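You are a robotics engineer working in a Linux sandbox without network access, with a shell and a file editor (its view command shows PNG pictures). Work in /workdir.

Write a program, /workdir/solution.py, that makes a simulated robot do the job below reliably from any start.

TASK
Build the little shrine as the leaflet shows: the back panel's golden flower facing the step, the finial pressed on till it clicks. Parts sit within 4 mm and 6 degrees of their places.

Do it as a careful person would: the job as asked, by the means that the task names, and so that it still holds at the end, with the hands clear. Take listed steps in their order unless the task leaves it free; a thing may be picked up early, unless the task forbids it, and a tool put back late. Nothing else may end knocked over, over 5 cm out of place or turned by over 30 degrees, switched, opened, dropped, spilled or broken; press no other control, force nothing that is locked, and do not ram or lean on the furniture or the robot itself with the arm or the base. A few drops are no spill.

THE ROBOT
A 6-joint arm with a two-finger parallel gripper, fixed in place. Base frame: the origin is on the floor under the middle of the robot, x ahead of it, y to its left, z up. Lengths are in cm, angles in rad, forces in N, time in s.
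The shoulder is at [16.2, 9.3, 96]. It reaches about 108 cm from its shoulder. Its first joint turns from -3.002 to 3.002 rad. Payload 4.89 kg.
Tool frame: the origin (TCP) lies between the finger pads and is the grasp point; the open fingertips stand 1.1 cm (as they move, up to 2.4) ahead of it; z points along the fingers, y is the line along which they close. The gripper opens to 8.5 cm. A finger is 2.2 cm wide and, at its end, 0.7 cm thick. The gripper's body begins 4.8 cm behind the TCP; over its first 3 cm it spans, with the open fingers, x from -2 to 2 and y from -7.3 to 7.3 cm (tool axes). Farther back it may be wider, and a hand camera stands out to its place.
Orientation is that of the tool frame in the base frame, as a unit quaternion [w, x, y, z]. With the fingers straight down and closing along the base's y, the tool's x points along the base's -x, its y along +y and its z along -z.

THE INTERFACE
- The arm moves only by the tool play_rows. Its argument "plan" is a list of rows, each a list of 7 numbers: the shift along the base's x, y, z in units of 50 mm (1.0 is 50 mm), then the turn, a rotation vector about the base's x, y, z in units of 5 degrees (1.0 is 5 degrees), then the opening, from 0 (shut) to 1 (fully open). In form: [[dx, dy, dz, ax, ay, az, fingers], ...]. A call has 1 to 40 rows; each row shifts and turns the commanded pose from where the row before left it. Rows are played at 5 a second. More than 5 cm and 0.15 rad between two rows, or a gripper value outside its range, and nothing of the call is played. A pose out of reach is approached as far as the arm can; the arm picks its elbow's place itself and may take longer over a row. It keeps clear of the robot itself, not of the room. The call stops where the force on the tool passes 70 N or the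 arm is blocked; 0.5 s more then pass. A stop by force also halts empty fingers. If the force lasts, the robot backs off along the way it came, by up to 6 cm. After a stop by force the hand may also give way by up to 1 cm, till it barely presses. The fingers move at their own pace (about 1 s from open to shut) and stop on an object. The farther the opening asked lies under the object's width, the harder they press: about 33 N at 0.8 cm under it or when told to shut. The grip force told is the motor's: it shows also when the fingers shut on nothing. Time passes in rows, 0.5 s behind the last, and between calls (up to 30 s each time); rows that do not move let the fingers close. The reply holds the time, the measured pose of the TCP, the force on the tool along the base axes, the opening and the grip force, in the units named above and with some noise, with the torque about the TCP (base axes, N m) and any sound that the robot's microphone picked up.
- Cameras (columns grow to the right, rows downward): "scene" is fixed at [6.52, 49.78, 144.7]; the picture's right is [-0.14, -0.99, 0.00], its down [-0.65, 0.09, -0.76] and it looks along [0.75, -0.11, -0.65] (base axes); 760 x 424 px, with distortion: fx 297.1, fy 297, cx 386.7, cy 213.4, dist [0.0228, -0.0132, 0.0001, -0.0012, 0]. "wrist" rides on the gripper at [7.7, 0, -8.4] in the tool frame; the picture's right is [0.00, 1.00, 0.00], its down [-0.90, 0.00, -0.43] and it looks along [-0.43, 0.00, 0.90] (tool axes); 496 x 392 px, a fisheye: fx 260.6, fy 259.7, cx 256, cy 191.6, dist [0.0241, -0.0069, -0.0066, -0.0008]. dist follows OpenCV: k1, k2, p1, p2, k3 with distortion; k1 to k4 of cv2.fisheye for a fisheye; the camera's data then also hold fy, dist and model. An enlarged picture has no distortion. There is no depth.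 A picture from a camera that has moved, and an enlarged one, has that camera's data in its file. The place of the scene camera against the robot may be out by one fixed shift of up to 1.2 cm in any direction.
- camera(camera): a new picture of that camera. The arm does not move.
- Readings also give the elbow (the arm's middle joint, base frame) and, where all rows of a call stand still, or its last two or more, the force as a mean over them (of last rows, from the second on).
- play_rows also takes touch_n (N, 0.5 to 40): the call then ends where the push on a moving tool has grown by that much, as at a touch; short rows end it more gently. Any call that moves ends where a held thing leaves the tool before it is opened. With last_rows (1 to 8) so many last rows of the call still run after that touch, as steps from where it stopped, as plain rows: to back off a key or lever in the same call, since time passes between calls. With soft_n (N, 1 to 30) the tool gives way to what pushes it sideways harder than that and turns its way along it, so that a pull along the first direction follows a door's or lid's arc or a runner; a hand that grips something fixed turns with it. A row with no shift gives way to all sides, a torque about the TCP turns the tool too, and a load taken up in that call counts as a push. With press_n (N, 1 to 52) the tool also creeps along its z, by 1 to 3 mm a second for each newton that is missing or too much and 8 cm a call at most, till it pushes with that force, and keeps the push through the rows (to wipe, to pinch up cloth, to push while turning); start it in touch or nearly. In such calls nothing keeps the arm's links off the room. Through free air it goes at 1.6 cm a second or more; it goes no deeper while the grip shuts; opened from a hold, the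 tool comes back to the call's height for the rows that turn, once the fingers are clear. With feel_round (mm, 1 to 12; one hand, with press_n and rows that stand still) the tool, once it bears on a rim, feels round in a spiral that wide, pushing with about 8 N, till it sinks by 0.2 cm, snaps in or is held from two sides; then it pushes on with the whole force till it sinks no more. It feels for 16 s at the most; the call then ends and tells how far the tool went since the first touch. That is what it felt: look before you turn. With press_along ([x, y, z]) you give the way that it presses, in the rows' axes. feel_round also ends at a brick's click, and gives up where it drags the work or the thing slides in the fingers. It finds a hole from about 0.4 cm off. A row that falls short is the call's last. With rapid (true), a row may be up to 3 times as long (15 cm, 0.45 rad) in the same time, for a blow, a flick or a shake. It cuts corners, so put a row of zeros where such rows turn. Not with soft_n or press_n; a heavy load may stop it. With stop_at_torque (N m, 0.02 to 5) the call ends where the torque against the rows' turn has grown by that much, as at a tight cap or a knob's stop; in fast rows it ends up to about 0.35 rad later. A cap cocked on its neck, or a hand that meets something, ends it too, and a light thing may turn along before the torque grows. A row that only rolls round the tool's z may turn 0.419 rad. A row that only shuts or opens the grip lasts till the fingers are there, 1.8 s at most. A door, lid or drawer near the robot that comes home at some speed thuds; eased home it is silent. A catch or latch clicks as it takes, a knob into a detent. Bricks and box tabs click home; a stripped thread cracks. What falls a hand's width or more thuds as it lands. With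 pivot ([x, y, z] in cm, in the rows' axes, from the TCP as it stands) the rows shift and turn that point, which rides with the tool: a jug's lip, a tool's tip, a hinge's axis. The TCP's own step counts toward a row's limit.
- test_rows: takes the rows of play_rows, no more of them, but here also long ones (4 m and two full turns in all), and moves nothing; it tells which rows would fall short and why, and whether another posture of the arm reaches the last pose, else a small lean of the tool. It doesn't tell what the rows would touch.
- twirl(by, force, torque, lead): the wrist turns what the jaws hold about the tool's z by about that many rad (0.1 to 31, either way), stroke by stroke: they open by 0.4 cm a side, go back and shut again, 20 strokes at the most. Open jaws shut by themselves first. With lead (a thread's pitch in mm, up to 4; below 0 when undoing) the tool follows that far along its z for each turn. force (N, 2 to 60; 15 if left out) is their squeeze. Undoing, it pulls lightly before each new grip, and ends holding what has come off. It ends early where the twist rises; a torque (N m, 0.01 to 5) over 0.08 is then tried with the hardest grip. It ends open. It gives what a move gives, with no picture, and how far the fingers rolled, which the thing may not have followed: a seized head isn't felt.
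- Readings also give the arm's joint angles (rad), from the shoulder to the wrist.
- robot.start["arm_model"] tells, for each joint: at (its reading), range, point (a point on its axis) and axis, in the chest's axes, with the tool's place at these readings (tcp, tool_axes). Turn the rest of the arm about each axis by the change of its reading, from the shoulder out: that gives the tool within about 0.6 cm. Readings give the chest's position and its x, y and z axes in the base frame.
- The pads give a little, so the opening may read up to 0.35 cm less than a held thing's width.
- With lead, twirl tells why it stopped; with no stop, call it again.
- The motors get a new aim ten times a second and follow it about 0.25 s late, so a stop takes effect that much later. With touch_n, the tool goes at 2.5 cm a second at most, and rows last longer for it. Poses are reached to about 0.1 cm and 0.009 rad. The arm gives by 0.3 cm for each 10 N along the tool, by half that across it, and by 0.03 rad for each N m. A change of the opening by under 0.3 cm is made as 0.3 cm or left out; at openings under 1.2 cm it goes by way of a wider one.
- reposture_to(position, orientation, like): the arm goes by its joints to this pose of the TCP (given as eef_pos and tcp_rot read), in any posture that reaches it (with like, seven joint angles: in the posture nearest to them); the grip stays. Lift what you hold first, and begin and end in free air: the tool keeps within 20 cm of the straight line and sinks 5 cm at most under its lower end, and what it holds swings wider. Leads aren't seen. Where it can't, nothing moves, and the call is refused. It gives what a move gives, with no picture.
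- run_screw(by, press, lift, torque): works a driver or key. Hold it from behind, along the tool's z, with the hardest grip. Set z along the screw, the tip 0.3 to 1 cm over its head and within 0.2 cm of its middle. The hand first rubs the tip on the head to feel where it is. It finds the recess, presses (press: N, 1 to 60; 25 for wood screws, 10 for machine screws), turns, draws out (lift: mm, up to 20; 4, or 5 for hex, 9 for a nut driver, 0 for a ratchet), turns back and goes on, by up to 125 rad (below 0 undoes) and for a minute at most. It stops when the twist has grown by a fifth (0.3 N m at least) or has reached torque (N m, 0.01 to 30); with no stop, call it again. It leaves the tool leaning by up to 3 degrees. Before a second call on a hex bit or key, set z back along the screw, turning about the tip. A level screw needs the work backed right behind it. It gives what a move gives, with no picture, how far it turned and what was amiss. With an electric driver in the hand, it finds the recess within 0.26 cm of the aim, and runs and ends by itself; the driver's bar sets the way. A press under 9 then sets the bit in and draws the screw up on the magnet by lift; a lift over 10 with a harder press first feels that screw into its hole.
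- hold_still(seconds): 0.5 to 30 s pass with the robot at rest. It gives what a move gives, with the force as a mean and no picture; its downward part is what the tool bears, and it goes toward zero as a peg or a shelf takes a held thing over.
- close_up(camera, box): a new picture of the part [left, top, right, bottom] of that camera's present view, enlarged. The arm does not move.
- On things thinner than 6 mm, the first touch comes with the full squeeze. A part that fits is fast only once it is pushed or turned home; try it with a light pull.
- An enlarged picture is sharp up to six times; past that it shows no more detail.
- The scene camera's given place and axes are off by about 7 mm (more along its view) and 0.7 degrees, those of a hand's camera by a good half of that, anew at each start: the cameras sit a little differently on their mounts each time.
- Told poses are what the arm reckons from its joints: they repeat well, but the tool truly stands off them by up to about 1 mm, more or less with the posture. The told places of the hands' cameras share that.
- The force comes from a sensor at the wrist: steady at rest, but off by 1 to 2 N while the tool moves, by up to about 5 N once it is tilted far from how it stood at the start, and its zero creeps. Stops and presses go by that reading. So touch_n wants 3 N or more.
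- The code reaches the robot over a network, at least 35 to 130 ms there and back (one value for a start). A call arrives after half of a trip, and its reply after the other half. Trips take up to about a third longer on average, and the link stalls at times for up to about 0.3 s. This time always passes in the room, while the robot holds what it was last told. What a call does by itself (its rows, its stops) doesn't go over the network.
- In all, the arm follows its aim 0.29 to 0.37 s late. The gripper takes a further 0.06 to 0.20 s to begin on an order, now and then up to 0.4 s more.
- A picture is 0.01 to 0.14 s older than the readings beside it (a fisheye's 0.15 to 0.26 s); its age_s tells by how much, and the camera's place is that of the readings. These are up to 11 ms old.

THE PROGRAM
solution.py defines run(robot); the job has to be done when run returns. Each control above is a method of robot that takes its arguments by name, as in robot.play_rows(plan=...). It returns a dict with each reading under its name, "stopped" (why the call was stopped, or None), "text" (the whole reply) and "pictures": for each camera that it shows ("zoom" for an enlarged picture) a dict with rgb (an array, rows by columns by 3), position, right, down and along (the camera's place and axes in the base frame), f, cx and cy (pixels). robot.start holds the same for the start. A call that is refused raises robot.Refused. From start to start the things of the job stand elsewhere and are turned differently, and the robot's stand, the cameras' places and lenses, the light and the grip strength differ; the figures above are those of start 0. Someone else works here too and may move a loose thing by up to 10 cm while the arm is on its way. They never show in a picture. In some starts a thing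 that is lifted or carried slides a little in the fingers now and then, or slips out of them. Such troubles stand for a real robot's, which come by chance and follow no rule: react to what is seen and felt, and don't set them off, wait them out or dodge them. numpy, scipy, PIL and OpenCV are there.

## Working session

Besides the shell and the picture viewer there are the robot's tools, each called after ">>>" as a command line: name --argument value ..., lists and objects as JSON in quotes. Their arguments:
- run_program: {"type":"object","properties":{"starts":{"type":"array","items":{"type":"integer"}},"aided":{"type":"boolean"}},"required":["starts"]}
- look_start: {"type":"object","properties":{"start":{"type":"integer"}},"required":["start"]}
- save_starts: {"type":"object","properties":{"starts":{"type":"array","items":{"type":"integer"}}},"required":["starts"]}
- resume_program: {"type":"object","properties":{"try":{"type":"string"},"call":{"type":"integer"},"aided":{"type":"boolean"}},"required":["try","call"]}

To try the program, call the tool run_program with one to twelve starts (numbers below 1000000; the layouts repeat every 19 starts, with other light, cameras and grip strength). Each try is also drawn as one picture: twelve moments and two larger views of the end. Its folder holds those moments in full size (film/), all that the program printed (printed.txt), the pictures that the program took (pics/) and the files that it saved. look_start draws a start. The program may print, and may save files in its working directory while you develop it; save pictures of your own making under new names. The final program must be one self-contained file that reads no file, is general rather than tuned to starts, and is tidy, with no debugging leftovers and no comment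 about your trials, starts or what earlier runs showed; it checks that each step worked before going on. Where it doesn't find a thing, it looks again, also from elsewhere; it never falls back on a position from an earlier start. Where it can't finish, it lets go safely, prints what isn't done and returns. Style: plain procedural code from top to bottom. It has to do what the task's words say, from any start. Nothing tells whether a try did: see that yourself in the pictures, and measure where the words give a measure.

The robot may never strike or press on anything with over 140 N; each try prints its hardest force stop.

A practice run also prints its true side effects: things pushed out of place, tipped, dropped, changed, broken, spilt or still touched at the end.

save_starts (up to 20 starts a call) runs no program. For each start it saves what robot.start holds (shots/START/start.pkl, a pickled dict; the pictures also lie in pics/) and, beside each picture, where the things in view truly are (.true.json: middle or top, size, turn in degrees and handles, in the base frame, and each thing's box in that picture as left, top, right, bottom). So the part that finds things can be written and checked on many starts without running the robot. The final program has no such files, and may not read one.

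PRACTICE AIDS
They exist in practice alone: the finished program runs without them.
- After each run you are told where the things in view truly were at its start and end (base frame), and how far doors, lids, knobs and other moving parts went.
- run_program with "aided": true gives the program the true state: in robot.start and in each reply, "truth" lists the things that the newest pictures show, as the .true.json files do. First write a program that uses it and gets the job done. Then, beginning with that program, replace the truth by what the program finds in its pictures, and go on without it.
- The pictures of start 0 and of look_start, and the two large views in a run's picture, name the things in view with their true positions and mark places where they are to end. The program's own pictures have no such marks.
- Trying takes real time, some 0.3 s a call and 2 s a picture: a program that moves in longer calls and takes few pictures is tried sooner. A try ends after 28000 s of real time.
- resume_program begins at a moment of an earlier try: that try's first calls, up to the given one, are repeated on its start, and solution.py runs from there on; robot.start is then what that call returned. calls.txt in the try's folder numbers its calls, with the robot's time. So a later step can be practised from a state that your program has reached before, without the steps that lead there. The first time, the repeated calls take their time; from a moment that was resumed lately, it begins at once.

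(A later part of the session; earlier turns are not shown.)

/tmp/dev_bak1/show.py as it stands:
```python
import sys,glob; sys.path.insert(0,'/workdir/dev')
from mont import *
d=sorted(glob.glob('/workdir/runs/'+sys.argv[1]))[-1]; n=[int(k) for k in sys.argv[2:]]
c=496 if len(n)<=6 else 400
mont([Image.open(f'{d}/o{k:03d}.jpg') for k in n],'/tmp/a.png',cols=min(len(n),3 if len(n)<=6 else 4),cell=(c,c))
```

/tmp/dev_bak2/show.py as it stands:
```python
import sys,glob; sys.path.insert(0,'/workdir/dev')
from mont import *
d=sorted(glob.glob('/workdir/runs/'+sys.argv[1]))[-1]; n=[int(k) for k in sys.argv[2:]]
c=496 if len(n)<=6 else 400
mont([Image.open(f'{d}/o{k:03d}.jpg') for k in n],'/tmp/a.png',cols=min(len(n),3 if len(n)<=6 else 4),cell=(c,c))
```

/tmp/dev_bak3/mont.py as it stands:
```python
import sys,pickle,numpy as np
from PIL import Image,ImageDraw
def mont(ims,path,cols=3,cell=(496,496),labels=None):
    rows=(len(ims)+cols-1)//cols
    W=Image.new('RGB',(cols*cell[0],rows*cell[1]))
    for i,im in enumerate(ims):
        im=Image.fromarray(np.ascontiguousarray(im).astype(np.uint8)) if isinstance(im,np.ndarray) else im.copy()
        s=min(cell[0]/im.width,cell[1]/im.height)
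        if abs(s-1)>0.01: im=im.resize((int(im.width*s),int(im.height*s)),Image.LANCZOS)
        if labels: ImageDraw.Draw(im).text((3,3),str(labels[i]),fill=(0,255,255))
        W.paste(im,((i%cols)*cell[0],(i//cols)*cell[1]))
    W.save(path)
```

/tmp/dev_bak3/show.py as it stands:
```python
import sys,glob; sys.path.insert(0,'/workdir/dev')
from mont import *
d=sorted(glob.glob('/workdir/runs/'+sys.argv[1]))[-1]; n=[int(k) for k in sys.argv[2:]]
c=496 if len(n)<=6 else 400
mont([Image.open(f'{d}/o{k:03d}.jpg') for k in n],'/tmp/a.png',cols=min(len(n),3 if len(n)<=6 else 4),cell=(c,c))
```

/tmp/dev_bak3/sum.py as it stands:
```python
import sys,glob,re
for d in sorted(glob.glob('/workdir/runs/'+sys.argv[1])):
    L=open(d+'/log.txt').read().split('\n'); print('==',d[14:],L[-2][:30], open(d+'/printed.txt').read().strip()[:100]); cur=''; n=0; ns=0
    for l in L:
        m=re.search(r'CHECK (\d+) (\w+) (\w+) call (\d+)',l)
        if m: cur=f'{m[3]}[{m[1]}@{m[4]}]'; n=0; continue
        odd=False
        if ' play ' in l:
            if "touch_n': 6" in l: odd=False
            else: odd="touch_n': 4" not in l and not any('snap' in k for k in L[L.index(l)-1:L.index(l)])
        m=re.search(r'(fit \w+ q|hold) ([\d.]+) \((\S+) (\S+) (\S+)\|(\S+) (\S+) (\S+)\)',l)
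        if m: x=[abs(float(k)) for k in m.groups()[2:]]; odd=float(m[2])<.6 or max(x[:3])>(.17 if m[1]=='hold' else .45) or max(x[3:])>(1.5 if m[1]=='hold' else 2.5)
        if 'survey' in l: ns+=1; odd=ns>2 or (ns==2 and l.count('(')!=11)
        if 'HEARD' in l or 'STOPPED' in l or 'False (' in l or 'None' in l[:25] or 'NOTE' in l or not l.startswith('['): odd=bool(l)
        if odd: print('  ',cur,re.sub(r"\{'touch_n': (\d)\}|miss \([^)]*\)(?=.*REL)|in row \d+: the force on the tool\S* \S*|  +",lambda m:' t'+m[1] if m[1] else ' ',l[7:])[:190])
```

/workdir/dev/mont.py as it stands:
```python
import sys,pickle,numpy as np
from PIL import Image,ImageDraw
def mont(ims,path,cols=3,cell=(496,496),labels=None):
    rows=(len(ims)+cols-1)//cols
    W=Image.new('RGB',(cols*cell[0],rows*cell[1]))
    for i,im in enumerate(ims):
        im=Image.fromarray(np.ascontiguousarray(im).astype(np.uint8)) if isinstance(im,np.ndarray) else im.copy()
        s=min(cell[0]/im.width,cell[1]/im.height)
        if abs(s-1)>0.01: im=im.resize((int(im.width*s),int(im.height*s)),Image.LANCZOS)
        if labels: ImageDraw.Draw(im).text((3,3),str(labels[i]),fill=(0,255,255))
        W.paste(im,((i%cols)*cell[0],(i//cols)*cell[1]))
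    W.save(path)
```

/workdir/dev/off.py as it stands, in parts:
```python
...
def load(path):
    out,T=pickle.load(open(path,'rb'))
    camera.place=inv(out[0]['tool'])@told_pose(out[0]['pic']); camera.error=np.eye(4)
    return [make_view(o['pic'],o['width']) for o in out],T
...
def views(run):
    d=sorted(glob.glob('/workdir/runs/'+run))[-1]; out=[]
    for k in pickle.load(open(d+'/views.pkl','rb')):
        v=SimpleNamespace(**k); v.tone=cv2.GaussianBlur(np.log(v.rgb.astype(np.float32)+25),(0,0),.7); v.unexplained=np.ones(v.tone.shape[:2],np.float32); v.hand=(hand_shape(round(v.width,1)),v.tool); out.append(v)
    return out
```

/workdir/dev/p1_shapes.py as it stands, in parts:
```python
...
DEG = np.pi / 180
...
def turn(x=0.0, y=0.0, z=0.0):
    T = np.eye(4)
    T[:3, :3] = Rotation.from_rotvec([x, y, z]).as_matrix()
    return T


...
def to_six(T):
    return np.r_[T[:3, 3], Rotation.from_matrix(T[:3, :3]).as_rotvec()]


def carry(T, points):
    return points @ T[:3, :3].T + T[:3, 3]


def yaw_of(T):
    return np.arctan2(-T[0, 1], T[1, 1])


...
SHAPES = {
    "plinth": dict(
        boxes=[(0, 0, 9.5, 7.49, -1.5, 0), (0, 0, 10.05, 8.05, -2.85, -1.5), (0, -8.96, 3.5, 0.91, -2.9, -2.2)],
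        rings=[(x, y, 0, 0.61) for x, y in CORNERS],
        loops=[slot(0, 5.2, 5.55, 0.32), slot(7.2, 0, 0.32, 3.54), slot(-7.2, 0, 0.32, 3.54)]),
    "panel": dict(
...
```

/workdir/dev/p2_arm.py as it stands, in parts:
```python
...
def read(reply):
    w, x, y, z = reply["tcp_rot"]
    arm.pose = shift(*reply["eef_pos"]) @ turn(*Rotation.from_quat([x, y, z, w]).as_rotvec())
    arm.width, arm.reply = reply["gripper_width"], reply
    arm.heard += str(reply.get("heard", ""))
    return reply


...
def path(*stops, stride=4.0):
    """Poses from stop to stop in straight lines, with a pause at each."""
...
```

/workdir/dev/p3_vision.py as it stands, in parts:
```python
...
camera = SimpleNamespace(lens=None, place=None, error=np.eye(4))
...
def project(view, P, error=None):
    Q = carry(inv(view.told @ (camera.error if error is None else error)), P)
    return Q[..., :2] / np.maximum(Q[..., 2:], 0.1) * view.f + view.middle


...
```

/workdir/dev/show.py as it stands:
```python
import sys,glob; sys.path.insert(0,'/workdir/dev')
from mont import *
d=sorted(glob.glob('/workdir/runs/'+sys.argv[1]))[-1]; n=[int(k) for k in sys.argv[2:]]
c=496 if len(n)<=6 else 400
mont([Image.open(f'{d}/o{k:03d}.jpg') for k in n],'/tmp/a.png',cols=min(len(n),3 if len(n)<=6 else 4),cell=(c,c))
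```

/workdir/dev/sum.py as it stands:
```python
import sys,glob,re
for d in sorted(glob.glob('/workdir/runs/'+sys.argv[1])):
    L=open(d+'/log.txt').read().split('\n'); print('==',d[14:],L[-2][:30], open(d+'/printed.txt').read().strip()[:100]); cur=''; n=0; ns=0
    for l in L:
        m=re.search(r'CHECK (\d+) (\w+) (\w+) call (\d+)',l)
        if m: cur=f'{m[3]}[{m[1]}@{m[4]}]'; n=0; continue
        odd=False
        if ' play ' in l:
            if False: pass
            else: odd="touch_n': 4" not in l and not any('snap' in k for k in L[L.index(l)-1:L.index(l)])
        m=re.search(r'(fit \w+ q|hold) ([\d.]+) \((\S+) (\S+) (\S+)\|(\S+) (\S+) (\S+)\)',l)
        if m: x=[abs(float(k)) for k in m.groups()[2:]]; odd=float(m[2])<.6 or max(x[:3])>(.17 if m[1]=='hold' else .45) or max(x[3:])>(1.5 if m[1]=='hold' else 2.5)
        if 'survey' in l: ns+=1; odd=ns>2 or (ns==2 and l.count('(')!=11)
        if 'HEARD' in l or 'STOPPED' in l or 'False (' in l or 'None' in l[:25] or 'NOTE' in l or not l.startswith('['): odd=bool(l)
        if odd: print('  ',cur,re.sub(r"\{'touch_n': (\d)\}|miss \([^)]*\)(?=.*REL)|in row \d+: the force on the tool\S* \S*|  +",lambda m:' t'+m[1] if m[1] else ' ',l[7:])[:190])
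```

>>> run_program --starts '[2,5,6,8]' --aided true

```text
start 2: the program ran to its end; ended at 447 s after 231 calls; force stops 0; side effects: none; picture: runs/019_start2/film.png
truly, at the start (base frame, cm): shrine plinth middle [76.9, 10.9, 75.5], turned -44.0 degrees; shrine pillar middle [54.4, 33.8, 80.9], turned -48.0 degrees; shrine pillar middle [57.4, 30.5, 80.9], turned -48.0 degrees; shrine pillar middle [60.4, 27.2, 80.9], turned -48.0 degrees; shrine pillar middle [63.5, 23.8, 80.9], turned -48.0 degrees; green side rail middle [49.9, 26.0, 76.9], turned 42.0 degrees; green side rail middle [55.3, 20.1, 76.9], turned 42.0 degrees; painted back panel middle [64.8, 34.2, 79.4], turned -48.0 degrees; shrine roof middle [100.7, -4.0, 76.6], turned -43.0 degrees; square tower tier middle [87.3, -9.4, 75.9], turned -43.0 degrees; ribbed tower dome middle [92.2, -13.9, 76.2], turned -43.0 degrees; small tower finial middle [96.6, -18.0, 76.3], turned -43.0 degrees; shrine pillar tray middle [57.8, 27.8, 74.9], turned -48.0 degrees
truly, at the end (base frame, cm): shrine plinth middle [76.9, 10.9, 75.5], turned -44.0 degrees; shrine pillar middle [86.3, 10.3, 82.0], turned -47.0 degrees; shrine pillar middle [75.9, 20.3, 82.0], turned -48.0 degrees; shrine pillar middle [79.1, 2.8, 82.1], turned -48.0 degrees; shrine pillar middle [68.7, 12.8, 82.1], turned -48.0 degrees; green side rail middle [72.4, 16.5, 78.0], turned 46.0 degrees; shrine roof middle [77.5, 11.5, 88.6], turned -44.0 degrees; square tower tier middle [77.5, 11.6, 91.2], turned -43.0 degrees; ribbed tower dome middle [77.5, 11.6, 93.4], turned -42.0 degrees; small tower finial middle [77.5, 11.6, 96.1], turned -43.0 degrees; shrine roof tray middle [97.4, -7.5, 74.6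], turned -43.0 degrees; little shrine leaflet middle [97.8, 32.2, 87.3], turned -43.0 degrees
The shrine is built.

start 5: the program ran to its end; ended at 450 s after 243 calls; force stops 0; side effects: none; picture: runs/019_start5/film.png
truly, at the start (base frame, cm): shrine plinth middle [82.3, 16.6, 75.5], turned -52.0 degrees; shrine pillar middle [58.9, 37.3, 80.9], turned -45.0 degrees; shrine pillar middle [62.0, 34.1, 80.9], turned -45.0 degrees; shrine pillar middle [65.2, 30.9, 80.9], turned -45.0 degrees; shrine pillar middle [68.4, 27.8, 80.9], turned -45.0 degrees; green side rail middle [54.8, 29.3, 76.9], turned 45.0 degrees; green side rail middle [60.5, 23.7, 76.9], turned 45.0 degrees; painted back panel middle [69.3, 38.2, 79.4], turned -45.0 degrees; shrine roof middle [103.3, -3.5, 76.6], turned -54.0 degrees; square tower tier middle [89.1, -6.1, 75.9], turned -54.0 degrees; ribbed tower dome middle [93.0, -11.5, 76.2], turned -54.0 degrees; small tower finial middle [96.5, -16.4, 76.3], turned -54.0 degrees; shrine pillar tray middle [62.6, 31.5, 74.9], turned -45.0 degrees
truly, at the end (base frame, cm): shrine plinth middle [82.3, 16.6, 75.5], turned -52.0 degrees; shrine pillar middle [91.6, 14.7, 82.0], turned -45.0 degrees; shrine pillar middle [82.7, 26.0, 82.1], turned -45.0 degrees; shrine pillar middle [83.3, 8.2, 82.1], turned -45.0 degrees; shrine pillar middle [74.5, 19.6, 82.1], turned -45.0 degrees; green side rail middle [87.4, 11.4, 78.0], turned 38.0 degrees; green side rail middle [78.6, 22.8, 78.0], turned 38.0 degrees; painted back panel middle [87.1, 20.3, 80.5], turned -52.0 degrees; shrine roof middle [83.0, 17.1, 88.6], turned -52.0 degrees; square tower tier middle [83.0, 17.0, 91.2], turned -52.0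 degrees; ribbed tower dome middle [83.0, 17.0, 93.4], turned -53.0 degrees; small tower finial middle [83.0, 17.0, 96.1], turned -54.0 degrees; shrine roof tray middle [99.4, -6.3, 74.6], turned -54.0 degrees; little shrine leaflet middle [104.2, 33.8, 87.3], turned -32.0 degrees
The shrine is built.

start 6: the program ran to its end; ended at 460 s after 235 calls; force stops 0; side effects: none; picture: runs/019_start6/film.png
truly, at the start (base frame, cm): shrine plinth middle [86.4, 4.7, 75.5], turned -51.0 degrees; shrine pillar middle [61.5, 26.0, 80.9], turned -46.0 degrees; shrine pillar middle [64.7, 22.8, 80.9], turned -46.0 degrees; shrine pillar middle [67.8, 19.6, 80.9], turned -46.0 degrees; shrine pillar middle [70.9, 16.4, 80.9], turned -46.0 degrees; green side rail middle [57.3, 18.1, 76.9], turned 44.0 degrees; green side rail middle [62.9, 12.4, 76.9], turned 44.0 degrees; painted back panel middle [72.0, 26.8, 79.4], turned -46.0 degrees; shrine roof middle [105.6, -12.3, 76.6], turned -48.0 degrees; square tower tier middle [91.8, -16.4, 75.9], turned -48.0 degrees; ribbed tower dome middle [96.3, -21.4, 76.2], turned -48.0 degrees; small tower finial middle [100.3, -25.8, 76.3], turned -48.0 degrees; shrine pillar tray middle [65.2, 20.1, 74.9], turned -46.0 degrees
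truly, at the end (base frame, cm): shrine plinth middle [86.4, 4.7, 75.5], turned -51.0 degrees; shrine pillar middle [95.7, 3.0, 82.0], turned -46.0 degrees; shrine pillar middle [86.6, 14.1, 82.0], turned -46.0 degrees; shrine pillar middle [87.6, -3.7, 82.1], turned -46.0 degrees; shrine pillar middle [78.6, 7.5, 82.1], turned -46.0 degrees; green side rail middle [82.5, 10.8, 78.0], turned 39.0 degrees; painted back panel middle [91.2, 8.5, 80.5], turned -51.0 degrees; shrine roof middle [87.2, 5.2, 88.6], turned -51.0 degrees; square tower tier middle [87.2, 5.1, 91.2], turned -51.0 degrees; ribbed tower dome middle [87.2, 5.1, 93.4], turned -48.0 degrees; small tower finial middle [87.2, 5.1, 96.1], turned -48.0 degrees; shrine roof tray middle [102.0, -15.5, 74.6], turned -48.0 degrees; little shrine leaflet middle [106.5, 23.3, 87.3], turned -36.0 degrees
The shrine is built.

start 8: the program ran to its end; ended at 495 s after 278 calls; force stops 0; side effects: none; picture: runs/019_start8/film.png
truly, at the start (base frame, cm): shrine plinth middle [86.9, 9.7, 75.5], turned -44.0 degrees; shrine pillar middle [60.1, 32.4, 80.9], turned -40.0 degrees; shrine pillar middle [63.6, 29.5, 80.9], turned -40.0 degrees; shrine pillar middle [67.0, 26.6, 80.9], turned -40.0 degrees; shrine pillar middle [70.5, 23.7, 80.9], turned -40.0 degrees; green side rail middle [56.8, 24.1, 76.9], turned 50.0 degrees; green side rail middle [62.9, 18.9, 76.9], turned 50.0 degrees; painted back panel middle [70.4, 34.1, 79.4], turned -40.0 degrees; shrine roof middle [107.5, -5.9, 76.6], turned -45.0 degrees; square tower tier middle [93.9, -10.6, 75.9], turned -45.0 degrees; ribbed tower dome middle [98.6, -15.4, 76.2], turned -45.0 degrees; small tower finial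 middle [102.8, -19.7, 76.3], turned -45.0 degrees; shrine pillar tray middle [64.3, 26.9, 74.9], turned -40.0 degrees
truly, at the end (base frame, cm): shrine plinth middle [86.9, 9.7, 75.5], turned -44.0 degrees; shrine pillar middle [96.3, 9.1, 82.0], turned -39.0 degrees; shrine pillar middle [85.9, 19.1, 82.0], turned -36.0 degrees; shrine pillar middle [89.1, 1.6, 82.0], turned -40.0 degrees; shrine pillar middle [78.7, 11.6, 82.0], turned -40.0 degrees; green side rail middle [82.4, 15.4, 78.0], turned 46.0 degrees; painted back panel middle [91.2, 14.1, 80.5], turned -44.0 degrees; shrine roof middle [87.4, 10.4, 88.6], turned -44.0 degrees; square tower tier middle [87.3, 10.4, 91.2], turned -44.0 degrees; ribbed tower dome middle [87.3, 10.4, 93.4], turned -44.0 degrees; small tower finial middle [87.3, 10.4, 96.1], turned -46.0 degrees; shrine roof tray middle [104.1, -9.3, 74.6], turned -45.0 degrees; little shrine leaflet middle [106.5, 29.2, 87.3], turned -55.0 degrees
The shrine is built.
```

```bash
cd /workdir; python dev/sum.py '019*'
```

```text
== 019_start2 [446.2] end 36.816206452 The shrine is built.
     NOTE false finial 0.63 [61.73 34.07]
   finial[21@209]  HEARD snap 17 call 224
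   finial[21@209]  #60 seated tier True 0.78 0.76 (0.01 0.00 -0.05|0.1 -0.1 -0.1) NOTE
== 019_start5 [448.7] end 38.386508623 The shrine is built.
     NOTE false finial 0.52 [67.34 33.81]
   finial[21@221]  HEARD snap 17 call 236
   finial[21@221]  #60 seated tier True 0.84 0.79 (-0.07 -0.06 -0.07|0.1 -0.1 -0.1) NOTE
== 019_start6 [459.2] end 39.112531172 The shrine is built.
     NOTE false finial 0.53 [72.13 20.43]
   tier[16@167]  #42 fit tier q 0.10 (-0.70 0.97 -0.00|-0.0 -0.0 -1.2)
   tier[16@167]  #43 survey tie74(95,-12) dom75(96,-21) fin71(100,-26)
   finial[21@212]  HEARD snap 17 call 228
   finial[21@212]  #62 seated tier True 0.82 0.78 (-0.04 0.01 -0.09|0.1 -0.1 0.1) NOTE
== 019_start8 [494.2] end 48.379003347 The shrine is built.
     #1 survey pan77(70,34) pil71(70,24) pil71(67,27) pil68(63,30) pil68(60,32) rai71(63,19) roo74(107,-6) tie76(94,-10) dom81(99,-15) fin76(103,-19)
   rail[2@44]  #7 survey pil71(70,24) pil71(67,27) pil68(63,30) pil68(60,32) rai71(63,19) roo74(107,-6) tie76(94,-10) dom81(99,-15) fin76(103,-19)
   rail[2@44]  #8 survey roo74(107,-6) tie76(94,-10) dom81(99,-15) fin76(103,-19) pil71(67,27) pil68(63,30) pil71(70,24) pil68(60,32) rai70(63,19) rai69(56,24)
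   rail[3@63]  lowered False (-0.04 0.03 1.27|0.2 -0.2 0.2) NOTE
   rail[3@63]  lowered False (-0.03 -0.01 1.26|-0.1 0.3 0.2) NOTE
   roof[15@197]  #46 hold 0.85 (0.04 0.01 -0.57|0.3 0.0 0.0) 5.61 true-est [0.04 0.1 0.02] tilt 1/0
   finial[21@254]  HEARD snap 17 call 271
```

View /workdir/runs/019_start2/film.png

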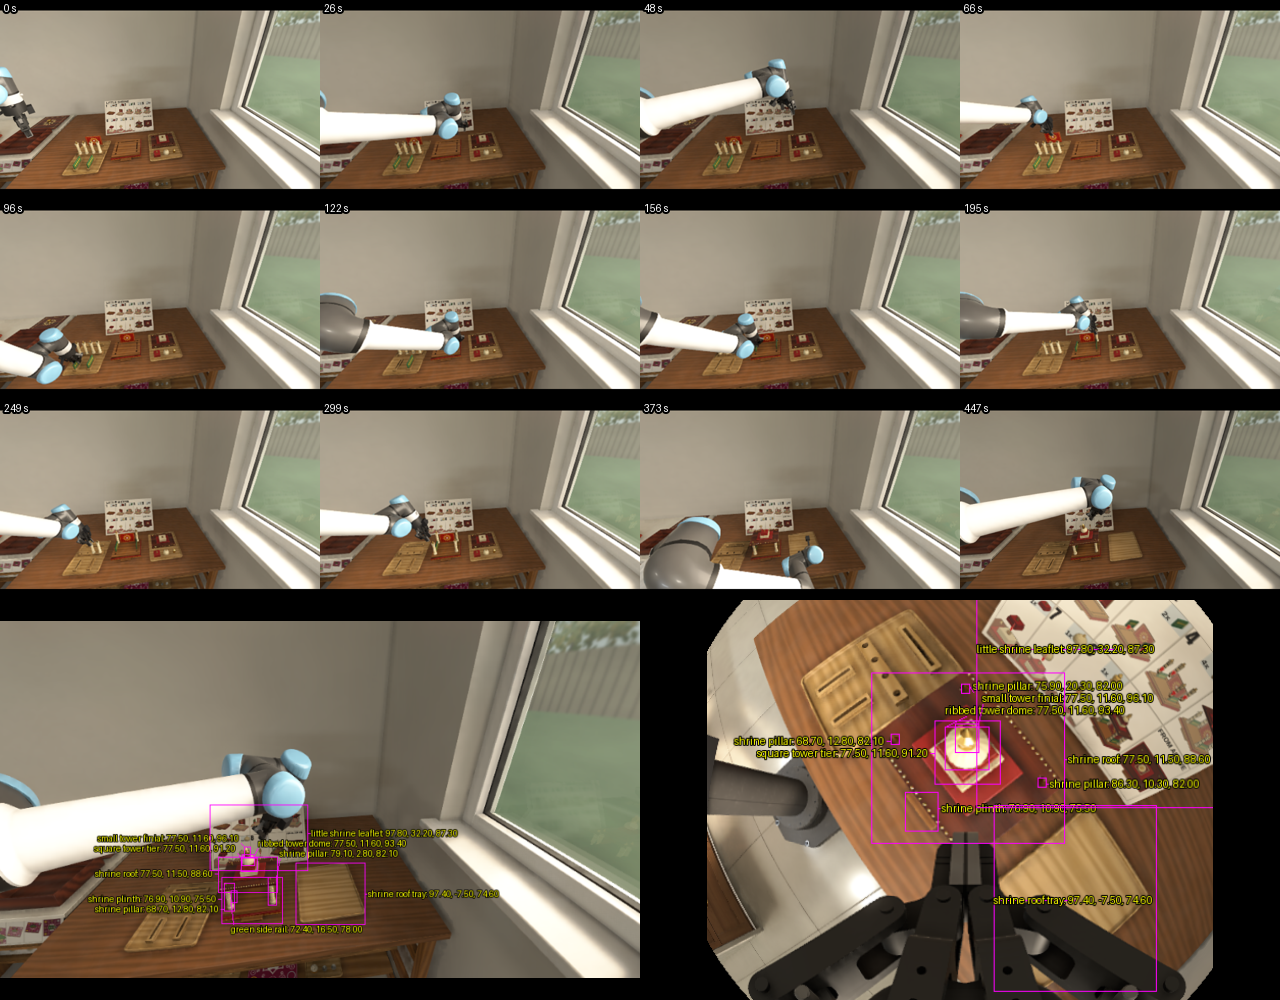

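```bash
cd /workdir && for d in runs/019*; do echo $d; grep -E "CHECK.*place|hold|lowered|fit (rail|panel)" $d/log.txt | awk '/place pillar/{exit} {print}' | cut -c8-130 | grep -v CHECK; done
```

```text
runs/019_start2
   #2 fit panel q 0.75 (0.05 -0.09 -0.00|0.0 0.0 -0.2)
   #3 hold 0.87 (0.01 0.04 0.02|0.0 -0.1 -0.0) 0.6 true-est [-0.05  0.01  0.  ] tilt 0/0
    lowered True (0.04 0.01 0.03|-0.3 -0.0 -0.0) 
   #7 fit rail q 0.92 (-0.03 0.00 0.00|-0.0 -0.0 -0.4)
   #8 hold 0.85 (0.08 0.03 0.10|-0.0 -0.5 -0.1) 0.6 true-est [-0.07 -0.02 -0.03] tilt 0/1
    lowered True (0.00 -0.01 0.01|-0.1 -0.1 0.1) 
   #12 fit rail q 0.88 (0.09 -0.01 0.00|-0.0 -0.0 0.7)
   #13 hold 0.9 (0.00 0.03 -0.01|-0.0 0.2 -0.1) 0.6 true-est [-0.03  0.07 -0.09] tilt 0/0
    lowered True (0.06 0.04 0.01|-0.0 -0.0 -0.4) 
runs/019_start5
   #2 fit panel q 0.75 (-0.00 -0.04 0.01|0.0 -0.1 -0.4)
   #3 hold 0.91 (-0.04 -0.01 -0.00|0.1 0.0 0.0) 0.59 true-est [-0.06 -0.02 -0.07] tilt 0/0
    lowered True (0.06 -0.02 0.02|-0.4 -0.1 -0.2) 
   #7 fit rail q 0.94 (0.16 -0.03 -0.00|-0.0 0.0 0.1)
   #8 hold 0.9 (0.03 -0.02 -0.02|0.1 0.2 -0.1) 0.59 true-est [-0.02 -0.07 -0.04] tilt 0/0
    lowered True (0.01 -0.00 -0.00|-0.1 -0.1 -0.0) 
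   #12 fit rail q 0.92 (0.13 0.05 -0.00|-0.0 0.0 1.6)
   #13 hold 0.88 (0.06 -0.02 -0.02|0.1 -0.1 -0.0) 0.59 true-est [ 0.03 -0.07 -0.04] tilt 0/1
    lowered True (0.03 0.00 0.03|0.1 -0.1 -0.1) 
runs/019_start6
   #2 fit panel q 0.85 (-0.05 0.03 0.01|-0.0 -0.0 -1.1)
   #3 hold 0.85 (0.04 -0.01 0.05|0.1 -0.2 -0.1) 0.59 true-est [-0.03 -0.   -0.09] tilt 0/0
    lowered True (0.04 0.03 0.04|0.1 -0.2 -0.1) 
   #7 fit rail q 0.94 (0.07 -0.01 -0.00|-0.0 0.0 0.3)
   #8 hold 0.88 (0.06 -0.01 0.02|-0.0 -0.2 -0.0) 0.59 true-est [ 0.03 -0.    0.01] tilt 0/0
    lowered True (0.01 -0.03 0.06|0.1 -0.0 0.1) 
   #12 fit rail q 0.94 (-0.01 0.01 -0.00|-0.0 0.0 -0.0)
   #13 hold 0.89 (0.06 -0.01 0.04|-0.0 -0.3 -0.0) 0.59 true-est [ 0.06 -0.01  0.  ] tilt 0/0
    lowered True (0.01 0.02 0.05|-0.1 -0.2 0.0) 
runs/019_start8
   #2 fit panel q 0.79 (-0.01 0.00 -0.00|-0.1 0.0 -0.2)
   #3 hold 0.67 (0.07 0.04 -0.02|0.0 -0.4 -0.1) 0.61 true-est [ 0.15 -0.14  0.01] tilt 0/0
    lowered True (0.02 0.00 -0.00|0.2 -0.0 -0.2) 
   #9 fit rail q 0.87 (0.41 -0.02 -0.01|-0.0 0.1 0.4)
   #10 hold 0.86 (0.08 0.08 -0.05|-0.0 -0.5 0.2) 0.61 true-est [-0.24 -0.19  0.03] tilt 0/1
    lowered False (-0.04 0.03 1.27|0.2 -0.2 0.2) NOTE
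   #13 hold 0.83 (-0.01 0.00 0.02|0.0 -0.0 0.0) 0.61 true-est [-0.27 -0.2   0.11] tilt 1/0
    lowered False (-0.03 -0.01 1.26|-0.1 0.3 0.2) NOTE
   #16 hold 0.85 (-0.01 -0.00 -0.01|-0.0 0.2 0.0) 0.61 true-est [-0.16 -0.17  0.05] tilt 1/0
    lowered True (0.06 0.03 -0.04|-0.0 0.2 -0.3) 
   #20 fit rail q 0.91 (-0.02 0.05 0.00|0.0 -0.0 0.3)
   #21 hold 0.84 (-0.01 0.07 0.00|-0.0 0.2 0.2) 0.61 true-est [-0.03 -0.21  0.05] tilt 0/0
    lowered True (0.07 0.01 -0.00|-0.1 -0.2 -0.1) 
```

```bash
cd /workdir && grep -E "calibrate" runs/019*/log.txt; python dev/show.py 019_start8 9 10 11 12 20 21; sed -n 1,30p runs/019_start8/log.txt | cut -c1-150
```

```text
runs/019_start2/log.txt:[ 28.4] calibrate True (77.59 11.56 77.00|0.0 0.0 -43.7) (0.06 -0.27 0.29|0.0 0.1 0.4)
runs/019_start5/log.txt:[ 27.5] calibrate True (83.00 17.08 77.00|-0.0 -0.0 -52.1) (-0.04 0.28 -0.12|-0.1 0.5 0.1)
runs/019_start6/log.txt:[ 27.9] calibrate True (87.12 5.18 77.00|-0.0 0.0 -51.0) (0.01 0.01 -0.14|0.1 0.2 0.1)
runs/019_start8/log.txt:[ 26.9] calibrate True (87.44 10.52 77.00|-0.0 0.0 -43.9) (-0.17 -0.07 0.67|-0.3 -0.2 0.2)
[ 26.9] calibrate True (87.44 10.52 77.00|-0.0 0.0 -43.9) (-0.17 -0.07 0.67|-0.3 -0.2 0.2)
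[ 38.0] #0 survey pan77(70,34) pil71(70,24) pil71(67,27) pil68(63,30) pil68(60,32) rai71(63,19)
[ 52.3] #1 survey pan77(70,34) pil71(70,24) pil71(67,27) pil68(63,30) pil68(60,32) rai71(63,19) roo74(107,-6) tie76(94,-10) dom81(99,-15) fin76(103,-1
[ 52.3] CHECK 0 build panel call 28
[ 52.3] plan panel yaw -40 tilt 15d -> yaw -44 tilt 15d 
[ 56.8]   #2 fit panel q 0.79 (-0.01 0.00 -0.00|-0.1 0.0 -0.2)
[ 63.6]    grip 0 0.61 37.4 F [-0.1 -0.8  0.5]
[ 66.1] CHECK 1 place panel call 34
[ 69.2]   #3 hold 0.67 (0.07 0.04 -0.02|0.0 -0.4 -0.1) 0.61 true-est [ 0.15 -0.14  0.01] tilt 0/0
[ 69.2]   #4 fit plinth q 0.77 (-0.02 0.05 -0.00|0.0 0.0 -0.0)
[ 69.2]   #5 fit plinth q 0.83 (0.03 0.02 0.00|0.0 0.0 0.0)
[ 72.9]    settle [-0.01  0.   -0.03] [-0.11  0.37  0.22] 0.0s
[ 78.8]    lowered True (0.02 0.00 -0.00|0.2 -0.0 -0.2) 
[ 82.9]   #6 seated panel True 0.81 0.68 (-0.03 -0.07 0.00|-0.3 0.0 -0.3) 
[ 82.9] CHECK 2 build rail call 44
[ 91.5] #7 survey pil71(70,24) pil71(67,27) pil68(63,30) pil68(60,32) rai71(63,19) roo74(107,-6) tie76(94,-10) dom81(99,-15) fin76(103,-19)
[ 94.7] #8 survey roo74(107,-6) tie76(94,-10) dom81(99,-15) fin76(103,-19) pil71(67,27) pil68(63,30) pil71(70,24) pil68(60,32) rai70(63,19) rai69(56,2
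[ 94.7] plan rail yaw 50 tilt 15d -> yaw 46 tilt 15d 
[101.5]   #9 fit rail q 0.87 (0.41 -0.02 -0.01|-0.0 0.1 0.4)
[108.6]    grip 0 0.61 37.3 F [ 0.7 -0.3  0.8]
[111.1] CHECK 3 place rail call 63
[117.5]   #10 hold 0.86 (0.08 0.08 -0.05|-0.0 -0.5 0.2) 0.61 true-est [-0.24 -0.19  0.03] tilt 0/1
[117.5]   #11 fit plinth q 0.71 (-0.03 -0.01 -0.00|0.0 -0.0 -0.0)
[117.5]   #12 fit plinth q 0.82 (-0.01 -0.08 0.00|0.0 -0.0 -0.0)
[122.4]    settle [-0.    0.04  0.04] [-0.26 -0.19 -0.15] 1.2s
[125.1]    lowered False (-0.04 0.03 1.27|0.2 -0.2 0.2) NOTE
[128.2]   #13 hold 0.83 (-0.01 0.00 0.02|0.0 -0.0 0.0) 0.61 true-est [-0.27 -0.2   0.11] tilt 1/0
[128.2]   #14 fit plinth q 0.79 (0.03 -0.01 -0.00|-0.0 -0.0 0.1)
[128.2]   #15 fit plinth q 0.80 (-0.01 0.01 0.00|-0.0 -0.0 -0.0)
[131.9]    settle [-0.01 -0.01  0.01] [-0.09  0.24 -0.23] 0.0s
```

View /tmp/a.png

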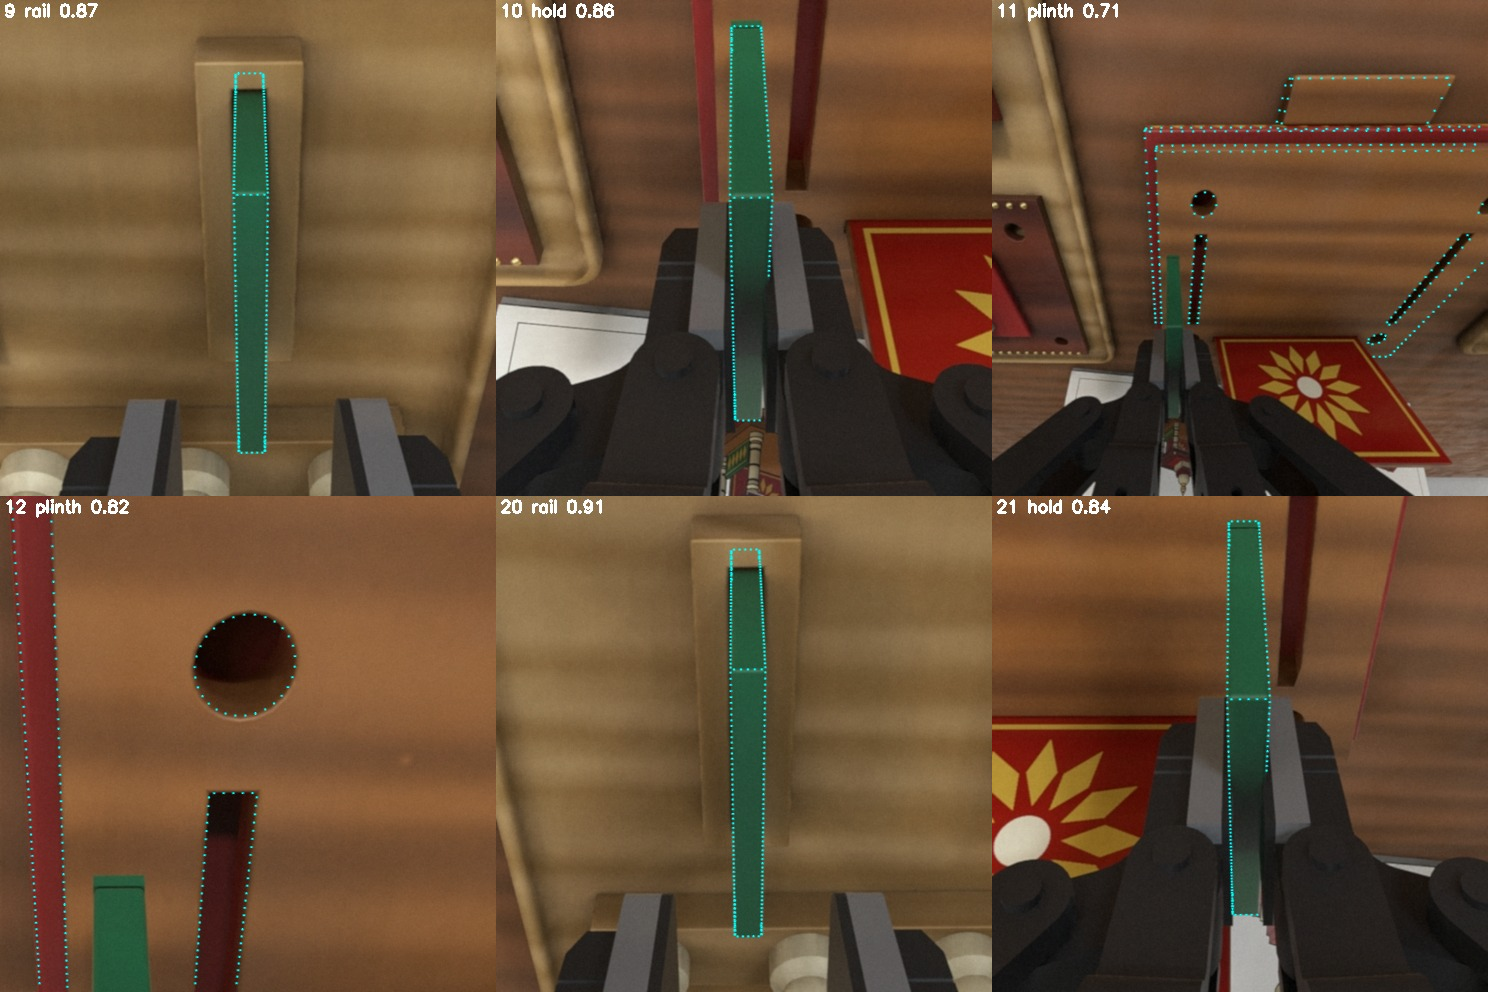

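```bash
cd /workdir && cat dev/off.py | head -70; ls shots | head -30; ls shots/8 shots/8/pics; python -c "
import json,glob
print(json.load(open(glob.glob('shots/8/pics/*scene*.true.json')[0])))" | cut -c1-900
```

```text
import sys,pickle,time,glob,types
sys.path.insert(0,'/workdir/dev')
from mont import mont
for f in ('p1_shapes','p2_arm','p3_vision'): exec(open(f'/workdir/dev/{f}.py').read())
np.set_printoptions(precision=3,suppress=True,linewidth=170)
NAMES=dict(plinth='shrine plinth',pillar='shrine pillar',rail='green side rail',panel='painted back panel',roof='shrine roof',tier='square tower tier',dome='ribbed tower dome',finial='small tower finial')
def tp(T,k,i=0):
    t=T[NAMES[k]][i]; P=shift(t['centre'][0],t['centre'][1],t['foot_top_z'][0])@turn(z=t['yaw']*DEG)
    return P@shift(0,.9,3) if k=='plinth' else P
def load(path):
    out,T=pickle.load(open(path,'rb'))
    camera.place=inv(out[0]['tool'])@told_pose(out[0]['pic']); camera.error=np.eye(4)
    return [make_view(o['pic'],o['width']) for o in out],T
def draw(view,items,k=1,gap=.15):
    im=cv2.resize(view.rgb,None,fx=k,fy=k,interpolation=cv2.INTER_CUBIC)
    for it in items:
        P,at,n=seen_marks(view,SHAPES[it[0]],it[1],gap,*it[2:])
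        for u,v in (at+.5)*k-.5: cv2.circle(im,(int(round(u*16)),int(round(v*16))),9,(0,255,255),-1,cv2.LINE_AA,4)
    return im
RUNS=sorted(glob.glob('/workdir/runs/00[56]_start*/out.pkl'))
def cal(V,P,verbose=False):
    S=SHAPES['plinth']; prs=[]; qs=[]
    for v in V:
        c=scan(v,S,[P@turn(z=a*DEG) for a in (-2,0,2,178,180,182)],grid(2,.2),.3)
        r=[fit(v,S,k,[1,1,.7,.01,.01,.1],reach=.3) for k in c[:4]]
        k,q=max(r,key=lambda x:x[1]); qs.append([round(float(x[1]),2) for x in r])
        prs.append(match(v,S,k,0))
    P=shift(*k[:2,3],77)@turn(z=yaw_of(k))
    d=adjust(prs,P,np.zeros(12),[2,2,.03,.002,.002,.1,.5,.5,.5,.01,.01,.01],14)
    camera.error=from_six(d[6:]); P=P@from_six(d[:6])
    if verbose: print(qs,d[6:9],d[9:]/DEG,[round(float(match(v,S,P,0).quality),2) for v in V])
    return P
from scipy.spatial import cKDTree
def fitdims(build,par,obs,its=(.2,.12,.08,.05,.03,.03),prior=.1):
    """obs: list of dict(view,T,doubt,error,others,lowest); per-observation pose + shared dims"""
    keys=list(par); x=np.array([par[k] for k in keys],float); x0=x.copy()
    for o in obs: o['d']=np.zeros(6)
    for reach in its:
        S=build(*x); H=np.diag(np.full(len(x),1/prior**2)); g=H@(x-x0); back=[]; hits=[]
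        SS=[build(*(x+.003*e)) for e in np.eye(len(x))]
        for o in obs:
            camera.error=o['error']; v=o['view']; T=o['T']@from_six(o['d'])
            k=match(v,S,T,reach,o.get('others',()),o.get('lowest',-np.inf)); hits.append(k.quality)
            eye=carry(inv(T),(v.told@camera.error)[:3,3])
            def res(S,d):
                F=np.vstack([fixed_marks(S,.03),*outline_marks(S,eye,.03)]); j=cKDTree(F[:,:3]).query(k.P)[1]
                Q=F[j,:3]+((k.P-F[j,:3])*F[j,3:]).sum(1)[:,None]*F[j,3:]
                return ((project(v,carry(o['T']@from_six(d),Q))-k.at)*k.normal).sum(1)
            r=res(S,o['d']); A=np.array([res(S,o['d']+1e-4*e)-r for e in np.eye(6)])/1e-4
            B=np.clip(np.array([res(s,o['d'])-r for s in SS])/.003,-300,300)
            w=k.weight/(1+(r/k.spread)**2)**2; st=np.diag(1/np.square(o['doubt']))
            AA=np.linalg.inv(A*w@A.T+st); AB=A*w@B.T; ga=A*w@r+st@o['d']
            H+=B*w@B.T-AB.T@AA@AB; g+=B*w@r-AB.T@AA@ga; back.append((AA,AB,ga))
        dx=-np.linalg.solve(H,g); x+=dx
        for o,(AA,AB,ga) in zip(obs,back): o['d']-=AA@(ga+AB@dx)
    sd=np.sqrt(np.diag(np.linalg.inv(H)))
    print(' '.join(f'{k}={v:.3f}({s:.3f})' for k,v,s in zip(keys,x,sd)),'hits',np.mean(hits).round(2))
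    return x
def views(run):
    d=sorted(glob.glob('/workdir/runs/'+run))[-1]; out=[]
    for k in pickle.load(open(d+'/views.pkl','rb')):
        v=SimpleNamespace(**k); v.tone=cv2.GaussianBlur(np.log(v.rgb.astype(np.float32)+25),(0,0),.7); v.unexplained=np.ones(v.tone.shape[:2],np.float32); v.hand=(hand_shape(round(v.width,1)),v.tool); out.append(v)
    return out
0
1
10
11
12
13
14
15
16
17
18
2
3
4
5
6
7
8
9
shots/8:
pics
start.pkl

shots/8/pics:
000_scene.json
000_scene.png
000_scene.true.json
000_wrist.json
000_wrist.png
000_wrist.true.json
{'time_s': 0.0, 'things': [{'name': 'shrine plinth', 'centre': [86.9, 9.7, 75.5], 'size': [20.2, 18.0, 3.0], 'yaw': -44.0, 'tilt': 0, 'foot_top_z': [74.0, 77.0], 'box': [441, 198, 507, 244]}, {'name': 'shrine pillar', 'centre': [60.1, 32.4, 80.9], 'size': [2.2, 2.2, 12.5], 'yaw': -40.0, 'tilt': 0, 'foot_top_z': [74.7, 87.2], 'box': [392, 170, 398, 194]}, {'name': 'shrine pillar', 'centre': [63.6, 29.5, 80.9], 'size': [2.2, 2.2, 12.5], 'yaw': -40.0, 'tilt': 0, 'foot_top_z': [74.7, 87.2], 'box': [401, 172, 407, 197]}, {'name': 'shrine pillar', 'centre': [67.0, 26.6, 80.9], 'size': [2.2, 2.2, 12.5], 'yaw': -40.0, 'tilt': 0, 'foot_top_z': [74.7, 87.2], 'box': [410, 176, 417, 201]}, {'name': 'shrine pillar', 'centre': [70.5, 23.7, 80.9], 'size': [2.2, 2.2, 12.5], 'yaw': -40.0, 'tilt': 0, 'foot_top_z': [74.7, 87.2], 'box': [420, 179, 428, 204]}, {'name': 'green side rail', 'centre': [56.8, 24.
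```

```bash
cd /workdir && cat > /tmp/e1.py <<'E'
exec(open('/workdir/dev/off.py').read())
import json,os
for d in sorted(glob.glob('/workdir/runs/01[5679]_*')):
    s=int(d.split('start')[1]); tr=json.load(open(f'/workdir/shots/{s%19}/pics/000_scene.true.json'))['things']
    row=[]
    for v in views(os.path.basename(d)):
        if v.what=='fit' and v.kind in('rail','panel') and v.load is None:
            m=carry(v.T,np.array([0,0,2.4 if v.kind=='rail' else 4.9]))
            c=[t for t in tr if v.kind in t['name']]
            if not c: continue
            t=min(c,key=lambda t:norm(m-t['centre'])); R=turn(z=yaw_of(v.tool))[:3,:3]
            m0=carry(v.before,np.array([0,0,2.4 if v.kind=='rail' else 4.9]))
            row.append('%s %s (survey %.2f)'%(v.kind[0],((t['centre']-m)@R)[:2].round(2),((t['centre']-m0)@R)[0]))
            err=v.error
    print(d[14:],to_six(err)[:3].round(2),*row)
E
python /tmp/e1.py
```

```text
015_start0 [-0.19  0.25 -0.42] p [-0.    0.05] (survey 0.01) p [-24.65  -2.34] (survey -24.69) r [ 0.   -0.03] (survey 0.23) r [-13.65  26.9 ] (survey -13.75) r [-0.    0.01] (survey 0.07) r [-13.55  12.59] (survey -13.60)
015_start10 [-0.09  0.47  0.28] p [-0.05  0.02] (survey 0.04) p [-27.43  -4.26] (survey -27.46) r [0.02 0.02] (survey -0.01) r [-13.67  26.5 ] (survey -13.77) r [0.02 0.01] (survey -0.04) r [-13.62  12.22] (survey -13.66)
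015_start12 [-0.39  0.01  0.73] p [0.02 0.03] (survey 0.02) p [-28.38  -4.44] (survey -28.40) r [-0.01 -0.02] (survey 0.10) r [-14.9   29.29] (survey -14.95) r [-0.02  0.07] (survey -0.01) r [-14.86  14.96] (survey -14.93)
015_start15 [-0.14  0.14  0.81] p [0.06 0.02] (survey 0.15) p [-23.07  -0.69] (survey -23.10) r [0.02 0.07] (survey -0.05) r [-11.73  25.71] (survey -11.79) r [0.02 0.02] (survey -0.02) r [-11.77  11.29] (survey -11.85)
015_start17 [0.1  0.26 0.38] p [-0.06  0.02] (survey -0.11) p [-24.34   2.96] (survey -24.35) r [-0.02 -0.03] (survey -0.03) r [-8.9  29.62] (survey -8.95) r [-0.02 -0.01] (survey -0.04) r [-8.79 15.23] (survey -8.85)
015_start9 [-0.31  0.1   0.12] p [-0.13  0.05] (survey 0.13) p [-22.46   4.07] (survey -22.52) r [ 0.11 -0.02] (survey 0.05) r [-7.61 30.49] (survey -7.60)
016_start0 [-0.19  0.25 -0.42] p [0.04 0.05] (survey 0.02) r [-0.01 -0.02] (survey 0.21) r [0.03 0.04] (survey 0.07)
016_start9 [-0.32  0.09  0.11] p [-0.09  0.03] (survey 0.13) r [0.09 0.04] (survey 0.81) r [0.1  0.06] (survey 0.09) r [0.12 0.07] (survey 0.10) r [ 0.11 -0.01] (survey 0.12) r [ 0.07 -0.01] (survey 0.10) r [ 0.11 -0.07] (survey 0.07) r [ 0.05 -0.12] (survey 0.06)
017_start1 [-0.04  0.36  0.39] p [ 0.04 -0.05] (survey 0.02) r [ 0.03 -0.01] (survey 0.22) r [ 0.09 -0.02] (survey 0.08)
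017_start3 [ 0.22 -0.31 -0.6 ] p [-0.1   0.06] (survey -0.04) r [0.02 0.03] (survey 0.10) r [0.05 0.03] (survey 0.07)
017_start4 [ 0.07 -0.13  0.14] p [-0.15  0.05] (survey -0.04) r [ 0.07 -0.03] (survey 0.06) r [ 0.05 -0.04] (survey 0.06)
017_start9 [-0.25  0.08  0.11] p [-0.08  0.08] (survey -0.08) r [0.09 0.09] (survey 0.05) r [0.11 0.  ] (survey 0.13)
019_start2 [ 0.06 -0.27  0.29] p [-0.07 -0.06] (survey -0.02) r [-0.1 -0. ] (survey -0.13) r [-0.1 -0. ] (survey -0.01)
019_start5 [-0.04  0.28 -0.12] p [-0.04  0.09] (survey -0.04) r [ 0.03 -0.03] (survey 0.19) r [ 0.12 -0.04] (survey 0.25)
019_start6 [ 0.01  0.01 -0.14] p [0.01 0.07] (survey -0.04) r [0.   0.01] (survey 0.07) r [ 0.03 -0.  ] (survey 0.03)
019_start8 [-0.17 -0.07  0.67] p [ 0.18 -0.1 ] (survey 0.17) r [-0.04 -0.15] (survey 0.37) r [-0.04 -0.19] (survey -0.06)
```

```bash
cd /workdir && cat > /tmp/e2.py <<'E'
exec(open('/workdir/dev/off.py').read())
import os
ims=[]
for d in sorted(glob.glob('/workdir/runs/01[79]_*')):
    for v in views(os.path.basename(d)):
        if v.what=='hold' and v.kind in('rail','panel'):
            camera.error=v.error; T=v.tool@v.first
            eye=carry(inv(T),(v.told@camera.error)[:3,3]); hx=SHAPES[v.kind]['boxes'][0][2]*np.sign(eye[0])
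            zs=np.arange(-.6,1.2,.02); prof=0
            for y in (-.12,-.06,0,.06,.12):
                P=np.c_[zs*0+hx,zs*0+y,zs]; uv=project(v,carry(T,P)).astype(np.float32)
                prof=prof+cv2.remap(v.rgb.astype(np.float32),uv[None],None,cv2.INTER_CUBIC)[0]/5
            ims.append(np.repeat(np.clip(prof*1.6,0,255).astype(np.uint8)[None],20,0)); ims.append(np.zeros((2,len(zs),3),np.uint8))
            print(d[14:],v.kind,eye.round(1), to_six(inv(T)@v.T)[:3].round(2),(to_six(inv(T)@v.T)[4]/DEG).round(1))
im=cv2.resize(np.vstack(ims),None,fx=8,fy=1.5,interpolation=cv2.INTER_NEAREST)
for z in (0,.12,.5,1): x=int((z+.6)/.02*8+4); im[::6,x]=255
cv2.imwrite('/tmp/a.png',im[...,::-1])
E
python /tmp/e2.py
```

```text
017_start1 panel [-9.4  0.  15.8] [ 0.07  0.03 -0.  ] -0.4
017_start1 rail [-9.4  0.  10.8] [-0.    0.01 -0.  ] 0.3
017_start1 rail [-9.4  0.  10.8] [-0.01  0.01 -0.01] 0.3
017_start3 panel [-10.6   0.3  16. ] [ 0.03 -0.06  0.03] -0.1
017_start3 rail [-10.6   0.3  11.1] [-0.05 -0.07  0.05] 0.4
017_start3 rail [-10.6   0.3  11.1] [-0.05 -0.06  0.05] 0.4
017_start4 panel [-10.    0.1  15.7] [ 0.03  0.02 -0.02] -0.2
017_start4 rail [-10.    0.1  10.7] [ 0.06  0.02 -0.04] -0.3
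017_start4 rail [-10.    0.1  10.7] [ 0.07  0.02 -0.04] -0.5
017_start9 panel [-9.8 -0.2 15.7] [-0.06 -0.02  0.03] 0.4
017_start9 rail [-9.8 -0.2 10.8] [-0.02 -0.01  0.01] 0.2
017_start9 rail [-9.9 -0.2 10.9] [ 0.04 -0.01 -0.02] -0.3
019_start2 panel [-10.    0.1  15.3] [0.01 0.04 0.02] -0.1
019_start2 rail [-10.    0.1  10.5] [0.08 0.03 0.1 ] -0.5
019_start2 rail [-9.9  0.1 10.5] [ 0.    0.03 -0.01] 0.2
019_start5 panel [-9.8  0.  16. ] [-0.04 -0.01 -0.  ] 0.0
019_start5 rail [-9.8  0.  11.2] [ 0.03 -0.02 -0.02] 0.2
019_start5 rail [-9.7  0.  11.2] [ 0.06 -0.02 -0.02] -0.1
019_start6 panel [-10.    0.1  15.9] [ 0.04 -0.01  0.05] -0.2
019_start6 rail [-10.    0.1  11. ] [ 0.06 -0.01  0.02] -0.2
019_start6 rail [-10.    0.1  11. ] [ 0.06 -0.01  0.04] -0.3
019_start8 panel [-9.6 -0.1 15.2] [ 0.07  0.04 -0.02] -0.4
019_start8 rail [-9.6 -0.1 10.3] [ 0.08  0.08 -0.05] -0.5
019_start8 rail [-9.6 -0.1 10.3] [ 0.07  0.08 -0.03] -0.6
019_start8 rail [-9.6 -0.1 10.3] [ 0.07  0.08 -0.04] -0.4
019_start8 rail [-9.6 -0.1 10.3] [-0.01  0.07  0.  ] 0.2
```

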